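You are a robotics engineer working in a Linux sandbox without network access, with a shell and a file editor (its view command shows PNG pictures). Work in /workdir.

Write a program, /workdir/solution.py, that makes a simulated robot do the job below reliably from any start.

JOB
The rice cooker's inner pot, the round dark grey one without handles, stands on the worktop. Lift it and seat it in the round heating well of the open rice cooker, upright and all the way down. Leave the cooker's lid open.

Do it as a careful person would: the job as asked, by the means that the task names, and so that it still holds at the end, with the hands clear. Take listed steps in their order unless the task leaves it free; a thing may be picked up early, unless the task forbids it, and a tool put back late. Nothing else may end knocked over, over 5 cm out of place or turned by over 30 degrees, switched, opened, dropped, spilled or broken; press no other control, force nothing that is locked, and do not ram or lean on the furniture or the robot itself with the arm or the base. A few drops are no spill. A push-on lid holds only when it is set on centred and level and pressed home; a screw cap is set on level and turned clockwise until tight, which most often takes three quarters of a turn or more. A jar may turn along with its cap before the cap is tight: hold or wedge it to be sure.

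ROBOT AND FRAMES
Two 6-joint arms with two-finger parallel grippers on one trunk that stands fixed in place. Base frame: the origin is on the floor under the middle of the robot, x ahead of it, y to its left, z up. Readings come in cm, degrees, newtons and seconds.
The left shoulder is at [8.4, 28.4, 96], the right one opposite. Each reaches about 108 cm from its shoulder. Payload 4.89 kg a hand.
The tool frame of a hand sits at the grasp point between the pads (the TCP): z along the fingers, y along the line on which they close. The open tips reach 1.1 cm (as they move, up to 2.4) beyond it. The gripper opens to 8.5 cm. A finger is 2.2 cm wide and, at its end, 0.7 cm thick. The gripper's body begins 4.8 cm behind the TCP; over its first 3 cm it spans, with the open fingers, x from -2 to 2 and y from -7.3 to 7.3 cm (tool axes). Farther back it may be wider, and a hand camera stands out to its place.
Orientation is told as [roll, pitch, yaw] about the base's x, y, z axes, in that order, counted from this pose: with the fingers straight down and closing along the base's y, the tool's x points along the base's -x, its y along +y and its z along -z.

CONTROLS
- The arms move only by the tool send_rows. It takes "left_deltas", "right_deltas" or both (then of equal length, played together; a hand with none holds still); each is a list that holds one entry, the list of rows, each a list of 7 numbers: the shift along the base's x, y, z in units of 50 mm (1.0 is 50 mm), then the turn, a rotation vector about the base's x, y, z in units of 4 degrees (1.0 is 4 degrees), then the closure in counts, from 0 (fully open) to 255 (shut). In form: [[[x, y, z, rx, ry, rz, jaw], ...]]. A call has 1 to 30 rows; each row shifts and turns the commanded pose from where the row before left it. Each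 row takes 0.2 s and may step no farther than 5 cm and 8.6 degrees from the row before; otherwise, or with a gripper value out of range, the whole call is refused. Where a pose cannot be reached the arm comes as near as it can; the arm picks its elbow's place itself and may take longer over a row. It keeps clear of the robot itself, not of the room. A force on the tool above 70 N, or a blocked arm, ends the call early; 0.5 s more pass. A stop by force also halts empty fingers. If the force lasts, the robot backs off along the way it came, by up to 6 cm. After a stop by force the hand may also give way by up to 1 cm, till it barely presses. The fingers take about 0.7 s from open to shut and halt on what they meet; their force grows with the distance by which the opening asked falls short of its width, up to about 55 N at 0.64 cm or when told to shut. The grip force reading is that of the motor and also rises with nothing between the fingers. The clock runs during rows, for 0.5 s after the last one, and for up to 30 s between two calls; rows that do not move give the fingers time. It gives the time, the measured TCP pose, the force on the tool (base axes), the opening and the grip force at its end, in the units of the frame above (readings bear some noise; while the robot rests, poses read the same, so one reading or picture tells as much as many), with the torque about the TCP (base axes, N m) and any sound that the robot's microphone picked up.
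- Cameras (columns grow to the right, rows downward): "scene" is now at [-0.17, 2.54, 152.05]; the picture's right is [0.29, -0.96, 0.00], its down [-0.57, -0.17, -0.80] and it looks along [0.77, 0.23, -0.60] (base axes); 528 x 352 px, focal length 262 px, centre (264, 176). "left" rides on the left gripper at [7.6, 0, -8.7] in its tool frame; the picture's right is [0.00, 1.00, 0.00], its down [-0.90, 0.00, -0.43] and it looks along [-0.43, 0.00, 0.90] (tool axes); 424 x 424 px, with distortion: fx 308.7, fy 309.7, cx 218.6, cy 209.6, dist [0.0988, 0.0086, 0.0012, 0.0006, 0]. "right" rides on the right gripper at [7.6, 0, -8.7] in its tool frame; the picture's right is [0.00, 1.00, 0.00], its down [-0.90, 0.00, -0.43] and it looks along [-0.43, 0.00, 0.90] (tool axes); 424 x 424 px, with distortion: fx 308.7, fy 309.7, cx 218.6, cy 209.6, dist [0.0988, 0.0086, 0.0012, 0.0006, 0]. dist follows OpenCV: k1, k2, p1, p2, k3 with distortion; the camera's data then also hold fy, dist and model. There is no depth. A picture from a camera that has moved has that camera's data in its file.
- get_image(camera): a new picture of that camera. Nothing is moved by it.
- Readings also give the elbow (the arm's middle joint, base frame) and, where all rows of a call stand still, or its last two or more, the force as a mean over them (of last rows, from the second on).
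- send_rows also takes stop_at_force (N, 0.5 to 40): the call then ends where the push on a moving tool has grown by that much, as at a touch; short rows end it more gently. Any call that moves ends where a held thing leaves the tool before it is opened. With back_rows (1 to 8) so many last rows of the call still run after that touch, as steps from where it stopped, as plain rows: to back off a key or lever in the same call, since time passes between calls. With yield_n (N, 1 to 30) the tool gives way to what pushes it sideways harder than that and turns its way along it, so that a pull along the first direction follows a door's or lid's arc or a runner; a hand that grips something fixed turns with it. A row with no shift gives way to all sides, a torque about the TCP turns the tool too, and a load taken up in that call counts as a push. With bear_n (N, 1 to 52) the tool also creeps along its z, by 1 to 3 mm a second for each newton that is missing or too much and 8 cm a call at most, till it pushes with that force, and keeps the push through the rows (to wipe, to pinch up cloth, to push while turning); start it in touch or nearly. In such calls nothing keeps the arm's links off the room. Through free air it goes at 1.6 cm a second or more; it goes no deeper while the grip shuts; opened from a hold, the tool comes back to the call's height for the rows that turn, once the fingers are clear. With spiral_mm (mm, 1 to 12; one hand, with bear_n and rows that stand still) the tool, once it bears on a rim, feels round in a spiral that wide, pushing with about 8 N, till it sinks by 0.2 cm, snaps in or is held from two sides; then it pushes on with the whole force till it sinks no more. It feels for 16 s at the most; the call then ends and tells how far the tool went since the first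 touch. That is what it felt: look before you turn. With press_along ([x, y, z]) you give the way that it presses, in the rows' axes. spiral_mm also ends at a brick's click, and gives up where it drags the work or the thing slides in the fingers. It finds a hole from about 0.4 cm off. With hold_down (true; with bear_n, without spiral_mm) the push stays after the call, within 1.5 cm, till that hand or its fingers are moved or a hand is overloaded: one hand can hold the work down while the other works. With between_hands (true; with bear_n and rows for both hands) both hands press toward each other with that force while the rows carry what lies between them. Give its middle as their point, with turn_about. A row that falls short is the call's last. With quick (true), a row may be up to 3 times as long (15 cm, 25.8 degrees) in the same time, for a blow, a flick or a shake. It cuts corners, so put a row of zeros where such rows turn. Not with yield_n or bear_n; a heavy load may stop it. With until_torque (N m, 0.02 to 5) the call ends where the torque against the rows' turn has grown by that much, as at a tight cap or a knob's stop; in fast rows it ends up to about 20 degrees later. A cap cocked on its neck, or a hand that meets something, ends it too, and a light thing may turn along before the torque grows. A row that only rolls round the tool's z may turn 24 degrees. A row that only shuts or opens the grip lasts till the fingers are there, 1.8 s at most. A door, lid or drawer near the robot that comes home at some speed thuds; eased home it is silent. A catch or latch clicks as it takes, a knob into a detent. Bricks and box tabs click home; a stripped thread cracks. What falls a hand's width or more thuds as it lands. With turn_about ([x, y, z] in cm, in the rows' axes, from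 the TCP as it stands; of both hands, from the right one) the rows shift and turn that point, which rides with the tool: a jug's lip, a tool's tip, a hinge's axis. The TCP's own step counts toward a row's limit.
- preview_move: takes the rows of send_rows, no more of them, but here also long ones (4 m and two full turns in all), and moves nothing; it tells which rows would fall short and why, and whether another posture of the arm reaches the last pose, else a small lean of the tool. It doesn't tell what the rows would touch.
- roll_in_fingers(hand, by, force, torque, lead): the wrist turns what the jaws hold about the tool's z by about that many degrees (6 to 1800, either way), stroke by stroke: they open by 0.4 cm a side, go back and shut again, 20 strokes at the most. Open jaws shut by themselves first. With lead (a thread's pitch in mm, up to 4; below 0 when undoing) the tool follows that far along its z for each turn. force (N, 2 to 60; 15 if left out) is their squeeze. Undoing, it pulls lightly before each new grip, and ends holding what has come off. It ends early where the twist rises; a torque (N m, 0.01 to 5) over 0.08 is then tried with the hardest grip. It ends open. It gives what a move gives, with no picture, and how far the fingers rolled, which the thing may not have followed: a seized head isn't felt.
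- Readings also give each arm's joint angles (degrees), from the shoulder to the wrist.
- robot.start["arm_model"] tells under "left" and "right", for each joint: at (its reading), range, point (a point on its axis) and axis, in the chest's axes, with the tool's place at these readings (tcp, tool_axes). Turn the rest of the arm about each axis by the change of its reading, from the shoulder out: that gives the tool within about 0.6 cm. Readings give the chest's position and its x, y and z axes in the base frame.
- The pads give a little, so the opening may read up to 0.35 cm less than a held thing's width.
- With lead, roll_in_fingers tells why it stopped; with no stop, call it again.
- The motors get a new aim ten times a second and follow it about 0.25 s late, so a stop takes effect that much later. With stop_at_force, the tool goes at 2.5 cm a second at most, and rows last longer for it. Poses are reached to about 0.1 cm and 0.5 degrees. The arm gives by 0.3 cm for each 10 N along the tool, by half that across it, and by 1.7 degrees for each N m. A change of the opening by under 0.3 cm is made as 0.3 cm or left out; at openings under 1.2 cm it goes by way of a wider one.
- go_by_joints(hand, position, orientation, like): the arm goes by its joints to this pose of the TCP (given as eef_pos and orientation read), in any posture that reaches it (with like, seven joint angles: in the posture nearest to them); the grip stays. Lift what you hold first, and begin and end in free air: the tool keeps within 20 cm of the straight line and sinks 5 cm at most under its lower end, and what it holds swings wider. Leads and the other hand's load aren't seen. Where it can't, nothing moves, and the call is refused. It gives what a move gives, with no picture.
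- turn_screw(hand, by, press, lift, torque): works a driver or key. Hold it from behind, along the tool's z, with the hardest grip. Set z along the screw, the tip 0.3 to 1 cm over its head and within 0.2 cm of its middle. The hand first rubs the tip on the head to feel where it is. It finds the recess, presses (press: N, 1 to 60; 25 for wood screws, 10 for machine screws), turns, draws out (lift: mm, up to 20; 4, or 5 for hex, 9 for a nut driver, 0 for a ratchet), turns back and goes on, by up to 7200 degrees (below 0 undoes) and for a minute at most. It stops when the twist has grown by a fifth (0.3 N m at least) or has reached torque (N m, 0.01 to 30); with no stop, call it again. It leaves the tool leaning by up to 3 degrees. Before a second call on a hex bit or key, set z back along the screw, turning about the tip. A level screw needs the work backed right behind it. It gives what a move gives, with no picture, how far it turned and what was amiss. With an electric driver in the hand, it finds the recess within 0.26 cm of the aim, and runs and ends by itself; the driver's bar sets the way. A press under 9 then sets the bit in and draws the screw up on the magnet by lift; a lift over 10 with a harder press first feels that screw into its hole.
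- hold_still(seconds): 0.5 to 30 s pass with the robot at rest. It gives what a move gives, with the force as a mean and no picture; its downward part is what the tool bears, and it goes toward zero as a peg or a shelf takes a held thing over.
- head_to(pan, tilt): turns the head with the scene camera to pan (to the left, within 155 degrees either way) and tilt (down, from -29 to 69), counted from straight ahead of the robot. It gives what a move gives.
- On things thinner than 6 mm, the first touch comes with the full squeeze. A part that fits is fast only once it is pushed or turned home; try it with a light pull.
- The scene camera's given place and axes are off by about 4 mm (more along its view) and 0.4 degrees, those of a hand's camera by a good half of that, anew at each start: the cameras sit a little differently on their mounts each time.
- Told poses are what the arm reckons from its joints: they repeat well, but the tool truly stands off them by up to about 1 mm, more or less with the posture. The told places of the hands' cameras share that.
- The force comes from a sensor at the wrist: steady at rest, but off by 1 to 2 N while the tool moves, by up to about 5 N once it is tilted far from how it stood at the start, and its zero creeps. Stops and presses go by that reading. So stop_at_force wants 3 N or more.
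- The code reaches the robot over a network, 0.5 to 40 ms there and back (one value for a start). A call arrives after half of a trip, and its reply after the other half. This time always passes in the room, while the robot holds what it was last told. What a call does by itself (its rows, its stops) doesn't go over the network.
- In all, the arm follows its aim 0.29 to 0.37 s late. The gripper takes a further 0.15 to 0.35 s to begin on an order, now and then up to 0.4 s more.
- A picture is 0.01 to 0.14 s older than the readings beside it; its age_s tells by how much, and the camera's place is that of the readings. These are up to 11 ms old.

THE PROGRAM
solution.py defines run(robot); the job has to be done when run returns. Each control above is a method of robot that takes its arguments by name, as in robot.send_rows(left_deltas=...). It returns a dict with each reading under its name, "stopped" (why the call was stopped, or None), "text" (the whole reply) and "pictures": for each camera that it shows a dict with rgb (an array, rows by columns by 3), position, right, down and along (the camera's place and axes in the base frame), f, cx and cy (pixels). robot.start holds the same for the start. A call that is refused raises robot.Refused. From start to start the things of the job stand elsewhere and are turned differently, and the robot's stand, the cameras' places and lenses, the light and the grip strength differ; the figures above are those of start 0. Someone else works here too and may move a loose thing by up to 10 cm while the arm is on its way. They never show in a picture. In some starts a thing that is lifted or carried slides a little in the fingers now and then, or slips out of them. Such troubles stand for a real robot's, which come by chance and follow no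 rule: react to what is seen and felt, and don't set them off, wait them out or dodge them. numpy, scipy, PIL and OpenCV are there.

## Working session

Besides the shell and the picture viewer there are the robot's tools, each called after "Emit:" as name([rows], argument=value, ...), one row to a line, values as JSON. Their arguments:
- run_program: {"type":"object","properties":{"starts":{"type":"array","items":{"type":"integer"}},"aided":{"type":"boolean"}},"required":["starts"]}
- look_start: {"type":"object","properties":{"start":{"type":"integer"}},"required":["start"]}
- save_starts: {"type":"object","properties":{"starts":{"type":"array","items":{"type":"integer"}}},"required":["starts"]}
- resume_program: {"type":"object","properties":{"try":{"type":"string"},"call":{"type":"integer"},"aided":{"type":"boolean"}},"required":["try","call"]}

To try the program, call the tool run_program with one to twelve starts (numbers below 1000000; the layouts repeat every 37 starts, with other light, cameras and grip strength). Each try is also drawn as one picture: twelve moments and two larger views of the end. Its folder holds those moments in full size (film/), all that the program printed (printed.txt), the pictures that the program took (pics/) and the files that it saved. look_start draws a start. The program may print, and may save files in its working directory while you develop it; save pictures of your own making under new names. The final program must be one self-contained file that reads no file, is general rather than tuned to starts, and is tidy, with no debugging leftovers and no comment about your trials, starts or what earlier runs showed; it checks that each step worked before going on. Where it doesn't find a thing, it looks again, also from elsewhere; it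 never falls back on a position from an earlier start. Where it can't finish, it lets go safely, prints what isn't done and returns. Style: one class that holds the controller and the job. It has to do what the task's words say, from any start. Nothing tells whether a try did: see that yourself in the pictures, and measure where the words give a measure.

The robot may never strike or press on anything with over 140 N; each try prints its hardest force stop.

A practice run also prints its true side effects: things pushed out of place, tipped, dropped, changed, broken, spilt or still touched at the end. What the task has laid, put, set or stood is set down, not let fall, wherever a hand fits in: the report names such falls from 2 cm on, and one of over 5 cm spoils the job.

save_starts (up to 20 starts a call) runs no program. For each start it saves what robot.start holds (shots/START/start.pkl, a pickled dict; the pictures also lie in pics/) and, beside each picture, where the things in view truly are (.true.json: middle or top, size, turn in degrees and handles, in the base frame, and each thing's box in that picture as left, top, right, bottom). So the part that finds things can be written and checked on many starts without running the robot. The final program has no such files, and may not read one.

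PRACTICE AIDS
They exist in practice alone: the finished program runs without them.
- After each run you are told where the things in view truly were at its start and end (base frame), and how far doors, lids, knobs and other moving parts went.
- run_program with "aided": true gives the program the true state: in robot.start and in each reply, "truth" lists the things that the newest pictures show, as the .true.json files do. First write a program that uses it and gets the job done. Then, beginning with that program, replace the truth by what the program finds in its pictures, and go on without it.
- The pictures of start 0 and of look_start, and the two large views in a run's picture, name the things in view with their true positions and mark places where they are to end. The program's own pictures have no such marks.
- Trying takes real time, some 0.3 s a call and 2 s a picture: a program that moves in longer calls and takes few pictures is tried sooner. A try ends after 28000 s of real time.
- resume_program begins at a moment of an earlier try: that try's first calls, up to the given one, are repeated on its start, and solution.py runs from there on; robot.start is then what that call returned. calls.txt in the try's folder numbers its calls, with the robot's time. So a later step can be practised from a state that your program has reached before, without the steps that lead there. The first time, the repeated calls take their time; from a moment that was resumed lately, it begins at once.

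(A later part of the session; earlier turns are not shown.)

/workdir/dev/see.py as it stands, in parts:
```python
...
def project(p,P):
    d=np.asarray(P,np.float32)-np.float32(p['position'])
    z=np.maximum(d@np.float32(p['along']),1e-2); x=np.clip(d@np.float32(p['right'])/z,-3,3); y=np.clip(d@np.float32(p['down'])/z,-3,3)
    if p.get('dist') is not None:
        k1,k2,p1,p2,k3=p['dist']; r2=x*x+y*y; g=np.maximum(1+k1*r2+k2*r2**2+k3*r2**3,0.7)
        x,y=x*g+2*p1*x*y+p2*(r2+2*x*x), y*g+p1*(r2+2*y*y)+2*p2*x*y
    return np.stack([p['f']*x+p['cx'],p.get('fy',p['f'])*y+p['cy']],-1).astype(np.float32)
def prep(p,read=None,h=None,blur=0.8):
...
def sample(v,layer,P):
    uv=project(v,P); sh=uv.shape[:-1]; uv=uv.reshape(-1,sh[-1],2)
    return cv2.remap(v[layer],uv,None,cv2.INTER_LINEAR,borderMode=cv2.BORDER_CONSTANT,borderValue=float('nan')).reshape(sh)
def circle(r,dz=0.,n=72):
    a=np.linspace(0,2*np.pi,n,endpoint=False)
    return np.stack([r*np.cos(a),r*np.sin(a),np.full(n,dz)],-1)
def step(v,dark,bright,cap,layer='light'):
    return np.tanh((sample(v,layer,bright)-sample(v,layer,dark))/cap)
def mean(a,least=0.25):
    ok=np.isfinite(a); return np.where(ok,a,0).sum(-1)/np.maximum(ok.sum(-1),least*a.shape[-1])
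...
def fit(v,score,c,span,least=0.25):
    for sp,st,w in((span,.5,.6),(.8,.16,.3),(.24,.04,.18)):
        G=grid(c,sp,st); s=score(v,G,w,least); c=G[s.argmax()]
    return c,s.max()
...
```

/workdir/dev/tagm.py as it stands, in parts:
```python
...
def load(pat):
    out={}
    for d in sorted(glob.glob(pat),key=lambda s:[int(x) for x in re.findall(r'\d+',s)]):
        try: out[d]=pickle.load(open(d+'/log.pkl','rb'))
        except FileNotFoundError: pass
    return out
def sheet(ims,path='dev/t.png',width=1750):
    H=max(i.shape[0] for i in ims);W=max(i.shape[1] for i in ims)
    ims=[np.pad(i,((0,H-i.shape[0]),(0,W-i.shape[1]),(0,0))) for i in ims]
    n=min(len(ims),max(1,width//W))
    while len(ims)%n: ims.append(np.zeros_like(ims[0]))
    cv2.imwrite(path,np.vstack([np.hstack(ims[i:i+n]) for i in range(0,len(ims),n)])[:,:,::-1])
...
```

View /workdir/dev/t.png

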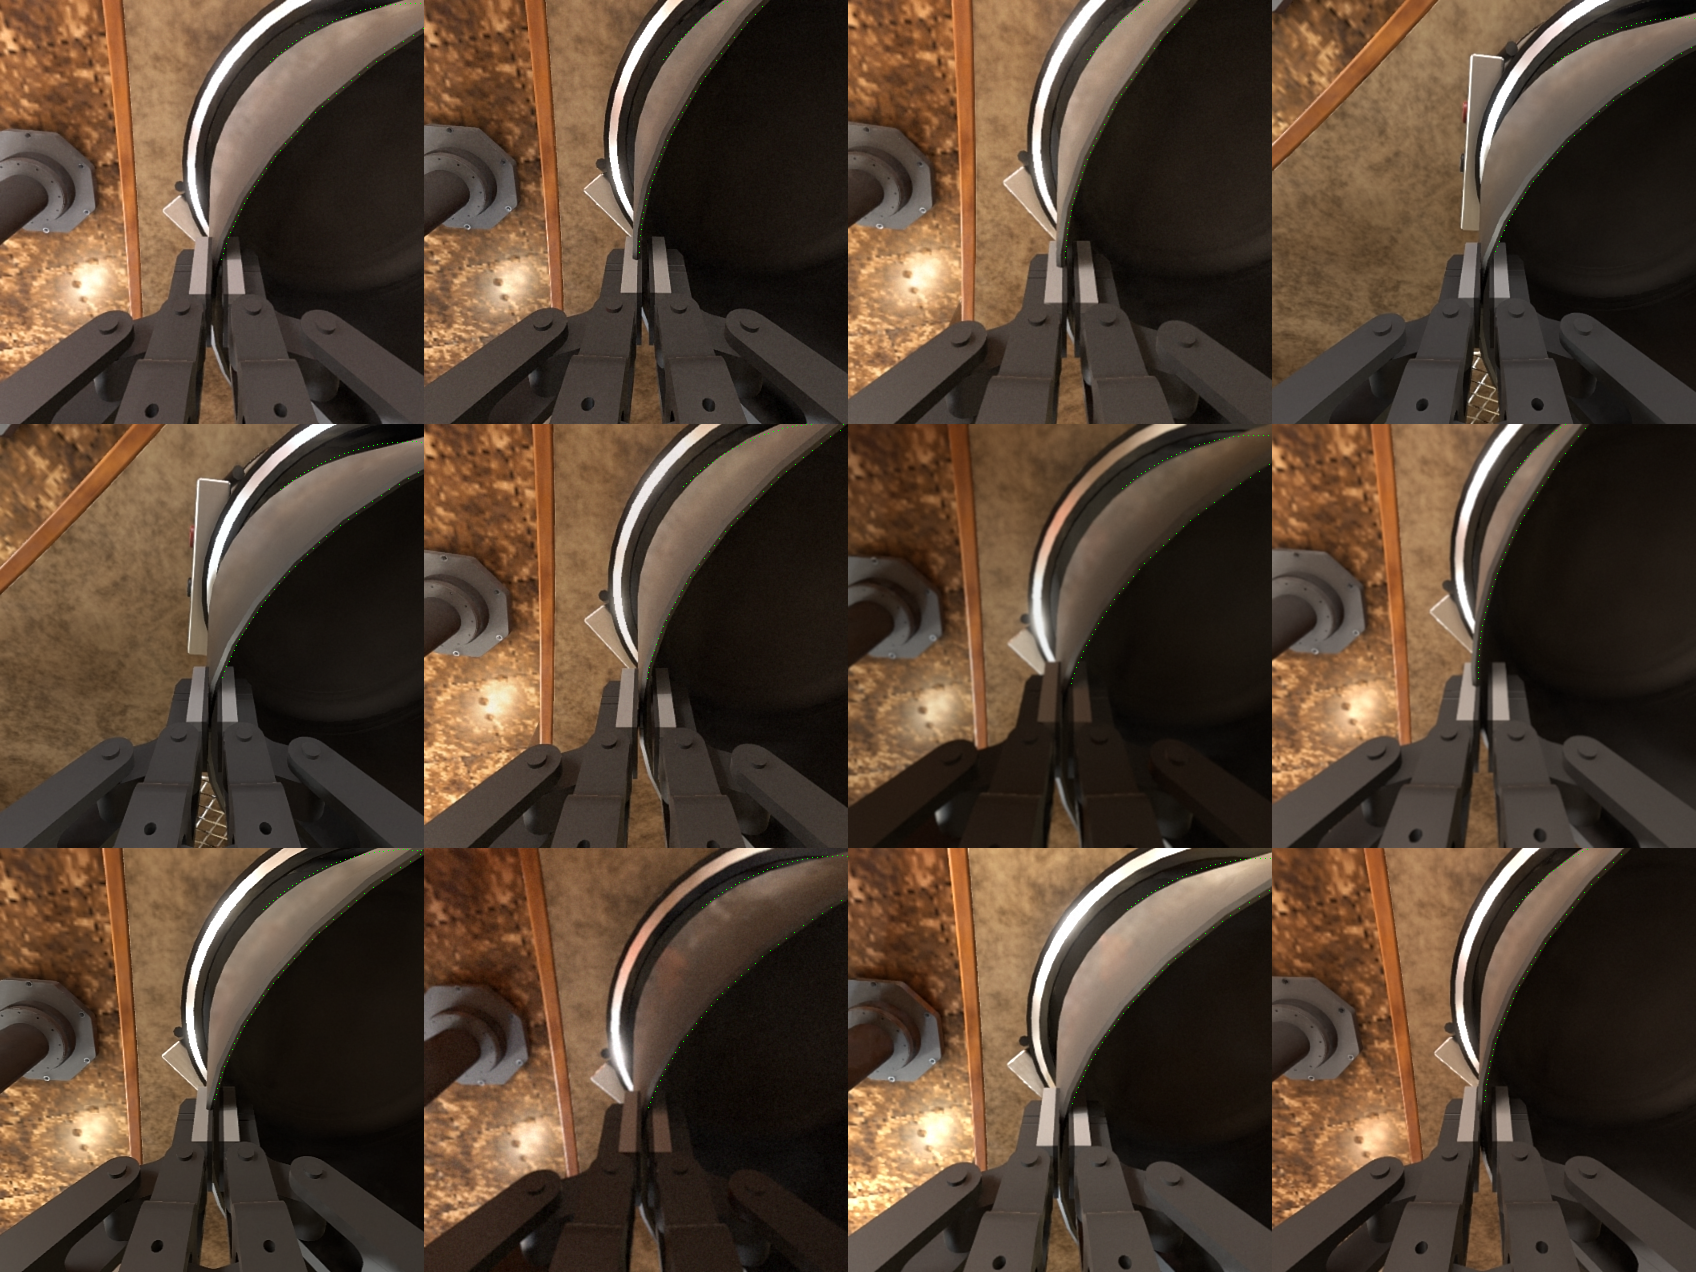

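```bash
cd /workdir; cat >> dev/see.py <<'E'
def facing(v,C,P):
    t=C[:,:2]-v['position'][:2]; t/=np.linalg.norm(t,axis=1,keepdims=True)
    x=t[:,:1]*P[:,0]-t[:,1:]*P[:,1]; y=t[:,1:]*P[:,0]+t[:,:1]*P[:,1]
    return C[:,None]+np.stack([x,y,np.broadcast_to(P[:,2],x.shape)],-1)
def flank(r,h,inset):
    a=np.radians(np.linspace(100,260,12)); zs=np.linspace(-3,-h+1,6)
    side=[(0,s*(r-inset),z) for s in(-1,1) for z in zs]
    return np.vstack([side,np.stack([(r-inset)*np.cos(a),(r-inset)*np.sin(a),np.full(12,-h+inset)],-1)])
def pot_far(v,C):
    K=C[:,None]
    rim=mean(step(v,K+circle(RIM_IN-1.3,n=36),K+circle(RIM_OUT+1.3,n=36),0.4),0.8)
    wall,beside=facing(v,C,flank(10.5,POT_H,1.5)),facing(v,C,flank(10.5,POT_H,-1.5))
    grey=mean(step(v,wall,beside,0.15,'warm'),0.8)
    dark=mean(step(v,wall,beside,0.4),0.8)
    return np.stack([rim,grey,dark],-1)
def cooker_far(v,C):
    K=C[:,None]; mid=(RING_IN+RING_OUT)/2
    ring=K+circle(mid,n=36)
    a=mean(step(v,K+circle(RING_IN-2.5,n=36),ring,0.5),0.8)
    b=mean(step(v,K+circle(RING_OUT+1.0,n=36),ring,0.5),0.8)
    return np.stack([a,b],-1)
def lid_far(v,c):
    ang=np.radians(np.arange(0,360,5.)); d=np.stack([np.cos(ang),np.sin(ang),0*ang],-1); n=np.stack([-d[:,1],d[:,0],d[:,2]],-1)
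    a=np.linspace(0,2*np.pi,24,endpoint=False)
    disc=lambda r:(c+15.5*d+[0,0,15.1])[:,None]+r*(np.cos(a)[:,None]*n[:,None]+np.sin(a)[:,None]*np.array([0,0,1.]))
    s=mean(step(v,disc(11),disc(15),0.8),0.5)
    return np.degrees(ang[s.argmax()]),s.max()
def peaks(G,s,k,sep=10):
    s=s.copy();out=[]
    for _ in range(k):
        i=s.argmax(); out.append(i); s[np.linalg.norm(G-G[i],axis=1)<sep]=-9
    return out
E
cat > dev/t6.py <<'E'
import sys; sys.path.insert(0,'dev')
from see import *; from tagm import *
import json,time
items=[]
if sys.argv[1]=='shots':
  for i in range(37):
    d=pickle.load(open(f'shots/{i}/start.pkl','rb'))
    items.append((i,d['pictures']['scene'],json.load(open(f'shots/{i}/pics/000_scene.true.json'))['things']))
else:
  for d,L in load(sys.argv[1]).items():
    e=[e for e in L if e['cam']=='scene'][0]; items.append((d[-3:],e['pic'],e['truth']))
for n,pic,tr in items:
    T={t['name']:t for t in tr}; v=prep(pic,blur=0.6); t0=time.time()
    X,Y=np.meshgrid(np.arange(30,120,1.),np.arange(-90,90,1.)); G=np.stack([X.ravel(),Y.ravel(),0*X.ravel()],-1)
    P=G+[0,0,RIM_Z]; f=pot_far(v,P); s=f@[.5,.3,.2]
    o=f'{n} pot '
    tp=T.get('rice cooker pot',{}).get('centre',[0,0])[:2]
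    for i in peaks(P,s,2): o+=f'{(P[i,:2]-tp).round(0)} {s[i]:.2f} {f[i].round(1)} '
    P=G+[0,0,RING_Z]; f=cooker_far(v,P); s=f@[.5,.5]
    tp=T.get('rice cooker',{}).get('centre',[0,0])[:2]; o+=' | well '
    c=[(i,*lid_far(v,P[i])) for i in peaks(P,s,8,4)]; c.sort(key=lambda x:-(s[x[0]]+x[2]))
    for i,a,l in c[:2]: o+=f'{(P[i,:2]-tp).round(0)} {s[i]:.2f} lid {a:.0f} {l:.2f} '
    print(o)
E
python3 dev/t6.py 'runs/009_*'; time python3 dev/t6.py shots
```

```text
rt1 pot [ 0. -0.] 0.90 [0.9 0.9 0.8] [-10.  -1.] 0.45 [0.5 0.4 0.5]  | well [86. 48.] 0.60 lid 45 0.84 [107.  66.] 0.25 lid 215 0.86 
rt2 pot [-1. -0.] 0.90 [0.9 1.  0.7] [-11.  -0.] 0.38 [0.5 0.3 0.1]  | well [85. 47.] 0.60 lid 40 0.83 [80. 46.] 0.24 lid 35 0.85 
rt3 pot [-0.  1.] 0.89 [0.9 0.9 0.8] [48. 82.] 0.43 [0.5 0.2 0.5]  | well [85. 53.] 0.58 lid 45 0.84 [80. 51.] 0.33 lid 35 0.88 
rt4 pot [-0. -0.] 0.84 [0.8 1.  0.8] [-10.   8.] 0.39 [0.7 0.  0.3]  | well [ 92. -33.] 0.68 lid 0 0.85 [ 88. -30.] 0.23 lid 350 0.87 
rt5 pot [-0.  1.] 0.91 [0.9 0.9 0.8] [-10.  -2.] 0.38 [0.5 0.3 0.3]  | well [84. 53.] 0.54 lid 45 0.83 [78. 52.] 0.30 lid 35 0.86 
rt6 pot [ 2. -0.] 0.79 [0.8 0.9 0.7] [-9.  2.] 0.35 [0.5 0.3 0.1]  | well [87. 49.] 0.45 lid 45 0.72 [64.  1.] 0.34 lid 160 0.38 
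rt7 pot [-0.  1.] 0.92 [0.9 1.  0.8] [-12.  -2.] 0.42 [0.6 0.3 0.2]  | well [84. 48.] 0.78 lid 45 0.82 [78. 47.] 0.28 lid 35 0.85 
rt8 pot [ 0. -0.] 0.88 [0.9 0.9 0.8] [-10.  -0.] 0.41 [0.5 0.2 0.4]  | well [86. 48.] 0.56 lid 45 0.88 [81. 46.] 0.33 lid 35 0.88 
rt9 pot [ 0. -2.] 0.73 [0.7 0.9 0.5] [-42.  32.] 0.40 [0.3 0.6 0.3]  | well [85. 42.] 0.68 lid 40 0.75 [80. 42.] 0.25 lid 35 0.83 
t10 pot [-1.  1.] 0.90 [0.9 0.9 0.8] [23. 45.] 0.41 [ 0.6  0.4 -0.1]  | well [85. 48.] 0.50 lid 40 0.89 [80. 46.] 0.32 lid 40 0.90 
t11 pot [ 1. -0.] 0.91 [0.9 1.  0.7] [-10.  -2.] 0.37 [0.4 0.4 0.2]  | well [92. 43.] 0.58 lid 40 0.84 [116.  60.] 0.25 lid 210 0.85 
t12 pot [2. 1.] 0.91 [0.9 0.9 0.8] [-8. -2.] 0.46 [0.5 0.5 0.4]  | well [86. 54.] 0.54 lid 40 0.89 [109.  73.] 0.27 lid 220 0.90 
0 pot [ 1. -1.] 0.73 [0.6 1.  0.6] [21. -1.] 0.44 [0.4 0.4 0.7]  | well [ 1. -0.] 0.36 lid 40 0.53 [ 12. -40.] 0.40 lid 295 0.33 
1 pot [ 0. -0.] 0.70 [0.6 0.9 0.7] [ -6. -11.] 0.35 [0.2 0.6 0.3]  | well [1. 1.] 0.64 lid 45 0.65 [-5. -1.] 0.27 lid 40 0.65 
2 pot [-1. -0.] 0.73 [0.6 1.  0.7] [21. -8.] 0.47 [0.4 0.5 0.6]  | well [-0. -0.] 0.50 lid 40 0.80 [-5. 11.] 0.20 lid 0 0.62 
3 pot [2. 1.] 0.75 [0.7 0.9 0.7] [-12.   1.] 0.38 [0.6 0.2 0.1]  | well [-0.  1.] 0.57 lid 45 0.73 [-5. -1.] 0.28 lid 35 0.75 
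4 pot [-1.  1.] 0.89 [0.9 1.  0.8] [54. 42.] 0.55 [0.5 0.5 0.7]  | well [ 92. -33.] 0.66 lid 355 0.71 [ 45. -48.] 0.37 lid 270 0.31 
5 pot [-1.  1.] 0.83 [0.8 0.9 0.8] [ 40. -15.] 0.48 [0.4 0.7 0.5]  | well [-1.  1.] 0.54 lid 45 0.82 [-7. -0.] 0.29 lid 35 0.86 
6 pot [ 1. -0.] 0.78 [0.8 0.8 0.7] [-34.  42.] 0.34 [0.3 0.7 0. ]  | well [87. 49.] 0.44 lid 205 0.33 [64.  1.] 0.34 lid 160 0.39 
7 pot [-0. -0.] 0.83 [0.8 0.9 0.7] [-12.  -2.] 0.40 [0.5 0.3 0.1]  | well [84. 48.] 0.65 lid 45 0.76 [78. 47.] 0.28 lid 35 0.79 
8 pot [0. 1.] 0.82 [0.8 0.9 0.8] [ 39. -13.] 0.48 [0.4 0.7 0.3]  | well [1. 1.] 0.44 lid 35 0.63 [-4. -1.] 0.36 lid 40 0.58 
9 pot [-1. -2.] 0.71 [0.7 0.8 0.6] [-46.  50.] 0.38 [0.4 0.5 0.3]  | well [-0. -0.] 0.40 lid 40 0.65 [-5. -0.] 0.26 lid 30 0.64 
10 pot [-0.  1.] 0.92 [1.  1.  0.8] [ 35. -32.] 0.43 [0.4 0.3 0.6]  | well [-1.  1.] 0.51 lid 40 0.92 [-5. -1.] 0.31 lid 40 0.90 
11 pot [ 1. -0.] 0.84 [0.8 1.  0.7] [ 31. -26.] 0.46 [0.4 0.5 0.6]  | well [92. 43.] 0.54 lid 40 0.83 [87. 41.] 0.28 lid 40 0.82 
12 pot [2. 1.] 0.91 [0.9 0.9 0.8] [-8. -1.] 0.45 [0.5 0.3 0.5]  | well [86. 54.] 0.54 lid 40 0.89 [109.  73.] 0.27 lid 220 0.89 
13 pot [ 0. -0.] 0.79 [0.7 0.9 0.7] [ 33. -16.] 0.43 [0.4 0.4 0.4]  | well [ 1. -0.] 0.55 lid 45 0.82 [-5. -0.] 0.30 lid 35 0.83 
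14 pot [-1.  0.] 0.77 [0.7 0.9 0.7] [ 29. -26.] 0.37 [0.3 0.5 0.3]  | well [-0.  1.] 0.43 lid 40 0.70 [-4. -0.] 0.23 lid 35 0.76 
15 pot [-1.  0.] 0.77 [0.7 0.9 0.7] [-8. 29.] 0.40 [0.4 0.5 0.2]  | well [-0. -0.] 0.59 lid 40 0.61 [-5. -1.] 0.28 lid 40 0.52 
16 pot [ 0. -0.] 0.87 [0.9 1.  0.7] [ 27. -26.] 0.46 [0.3 0.7 0.5]  | well [85. 43.] 0.56 lid 40 0.86 [80. 41.] 0.26 lid 40 0.84 
17 pot [0. 1.] 0.74 [0.8 0.7 0.6] [-13.  -3.] 0.39 [0.5 0.3 0.2]  | well [-1. -0.] 0.63 lid 45 0.77 [19. 18.] 0.28 lid 215 0.79 
18 pot [0. 1.] 0.76 [0.7 0.9 0.8] [ 31. -14.] 0.47 [0.5 0.4 0.5]  | well [1. 2.] 0.41 lid 40 0.86 [-5.  1.] 0.37 lid 35 0.86 
19 pot [-0. -0.] 0.83 [0.8 0.9 0.7] [12. 54.] 0.46 [0.4 0.7 0.4]  | well [87. 47.] 0.22 lid 45 0.60 [63.  0.] 0.38 lid 155 0.34 
20 pot [-1. -0.] 0.79 [0.7 0.9 0.7] [ 22. -24.] 0.42 [0.2 0.8 0.4]  | well [-1. -0.] 0.51 lid 40 0.88 [-5. -2.] 0.30 lid 40 0.87 
21 pot [-1.  0.] 0.73 [0.6 0.9 0.7] [18. 36.] 0.37 [ 0.5  0.4 -0.1]  | well [-0. -0.] 0.42 lid 45 0.74 [-7.  2.] 0.24 lid 25 0.70 
22 pot [-0. -0.] 0.70 [0.7 0.7 0.8] [43. -8.] 0.39 [0.3 0.6 0.4]  | well [-0. -1.] 0.35 lid 40 0.80 [-4. -3.] 0.22 lid 40 0.80 
23 pot [-2.  0.] 0.81 [0.7 0.9 0.8] [ 38. -13.] 0.41 [0.3 0.6 0.3]  | well [-0. -0.] 0.51 lid 45 0.80 [21. 20.] 0.35 lid 225 0.77 
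24 pot [ 1. -0.] 0.89 [0.9 1.  0.7] [22. 56.] 0.41 [0.4 0.6 0.2]  | well [ 1. -0.] 0.52 lid 40 0.57 [-5.  1.] 0.25 lid 30 0.56 
25 pot [0. 0.] 0.76 [0.7 0.8 0.7] [23. 43.] 0.37 [0.4 0.6 0.1]  | well [ 1. -0.] 0.48 lid 45 0.43 [-17. -46.] 0.31 lid 155 0.58 
26 pot [0. 0.] 0.77 [0.7 0.9 0.7] [-38.  42.] 0.42 [0.3 0.6 0.5]  | well [-0.  1.] 0.48 lid 40 0.50 [-5. -0.] 0.29 lid 35 0.54 
27 pot [-0.  1.] 0.77 [0.7 0.9 0.7] [-7. 29.] 0.38 [0.4 0.5 0.3]  | well [1. 1.] 0.43 lid 35 0.55 [-5. -0.] 0.37 lid 35 0.48 
28 pot [-0.  1.] 0.76 [0.7 1.  0.6] [20. 68.] 0.41 [0.4 0.5 0.4]  | well [-0. -0.] 0.54 lid 45 0.76 [-5. -1.] 0.27 lid 40 0.79 
29 pot [-0. -0.] 0.77 [0.7 0.9 0.7] [ 21. -27.] 0.44 [0.3 0.6 0.7]  | well [84. 48.] 0.61 lid 45 0.79 [106.  66.] 0.32 lid 215 0.81 
30 pot [-0. -1.] 0.89 [0.9 0.9 0.9] [ 40. -31.] 0.48 [0.4 0.6 0.5]  | well [85. 52.] 0.60 lid 45 0.94 [79. 51.] 0.30 lid 35 0.92 
31 pot [-1. -1.] 0.75 [0.6 0.9 0.7] [19. 40.] 0.47 [ 0.5  0.8 -0.1]  | well [84. 47.] 0.53 lid 35 0.51 [80. 45.] 0.25 lid 40 0.44 
32 pot [-2. -0.] 0.72 [0.6 1.  0.7] [21. -8.] 0.37 [0.4 0.3 0.5]  | well [84. 42.] 0.66 lid 40 0.81 [80. 40.] 0.29 lid 40 0.84 
33 pot [-0.  2.] 0.79 [0.8 0.8 0.7] [ 22. -31.] 0.42 [0.3 0.6 0.5]  | well [-0.  1.] 0.33 lid 40 0.58 [21. 20.] 0.24 lid 225 0.64 
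34 pot [ 0. -1.] 0.88 [0.9 1.  0.7] [ 30. -33.] 0.48 [0.4 0.6 0.5]  | well [86. 46.] 0.31 lid 45 0.51 [79. 46.] 0.21 lid 35 0.51 
35 pot [-0.  0.] 0.75 [0.7 0.9 0.7] [47. 70.] 0.40 [0.5 0.4 0.2]  | well [86. 47.] 0.52 lid 40 0.86 [106.  66.] 0.25 lid 220 0.89 
36 pot [ 1. -2.] 0.71 [0.7 0.9 0.6] [-9. -4.] 0.39 [0.4 0.2 0.5]  | well [ 1. -0.] 0.50 lid 45 0.82 [-4. -2.] 0.31 lid 40 0.84 
real	0m7.709s
user	0m5.921s
sys	0m1.496s
```

```bash
cd /workdir; cat > dev/t7.py <<'E'
import sys; sys.path.insert(0,'dev')
from see import *; from tagm import *
D=load('runs/009_*'); ims=[]
for d,L in D.items():
    T={}; o=d[-7:]
    for e in L:
        for t in e['truth'] or []: T[t['name']]=t
        if e['tag'] not in('well2','done'): continue
        v=prep(e['pic'],e['read'],e['cam'])
        tr=np.array([*(np.array(T['rice cooker']['centre'][:2])-.1),RING_Z])
        c,s=fit(v,ring_score,tr,2)
        inner=np.nanmedian(sample(v,'light',(c+np.vstack([circle(r) for r in(3,6,8.5)]))[None])); ring=np.nanmedian(sample(v,'light',(c+circle(12.4))[None]))
        top=np.nanmedian(sample(v,'light',(c+circle(17,-19.5))[None]))
        o+=f" {e['tag']} in-ring {inner-ring:.2f} in {inner:.2f} ring {ring:.2f}"
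        if int(d.split('start')[1]) not in (1,6,9): continue
        k=2.5
        im=cv2.resize(e['pic']['rgb'],None,fx=k,fy=k,interpolation=cv2.INTER_CUBIC)
        im=np.uint8(255*(im/255)**.7)
        m=np.int32(project(v,c)*k); ims.append(im[max(0,m[1]-330):m[1]+260,max(0,m[0]-430):m[0]+430])
    print(o)
sheet(ims)
E
python3 dev/t7.py
```

```text
_start1 well2 in-ring -1.18 in 4.22 ring 5.40 done in-ring -1.85 in 3.62 ring 5.47
_start2 well2 in-ring -1.23 in 3.96 ring 5.19 done in-ring -1.97 in 3.23 ring 5.20
_start3 well2 in-ring -1.08 in 4.29 ring 5.37 done in-ring -1.81 in 3.61 ring 5.43
_start4 well2 in-ring -1.19 in 3.99 ring 5.18 done in-ring -1.93 in 3.34 ring 5.27
_start5 well2 in-ring -1.09 in 4.21 ring 5.30 done in-ring -1.85 in 3.42 ring 5.27
_start6 well2 in-ring -1.06 in 4.10 ring 5.16 done in-ring -2.03 in 3.11 ring 5.13
_start7 well2 in-ring -1.21 in 4.18 ring 5.39 done in-ring -1.88 in 3.38 ring 5.26
_start8 well2 in-ring -1.05 in 4.03 ring 5.07 done in-ring -1.78 in 3.19 ring 4.97
_start9 well2 in-ring -1.23 in 3.93 ring 5.16 done in-ring -2.16 in 2.91 ring 5.07
start10 well2 in-ring -1.29 in 3.93 ring 5.21 done in-ring -2.12 in 3.18 ring 5.31
start11 well2 in-ring -1.21 in 4.14 ring 5.35 done in-ring -1.83 in 3.47 ring 5.30
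start12 well2 in-ring -1.17 in 4.21 ring 5.38 done in-ring -1.87 in 3.50 ring 5.38
```

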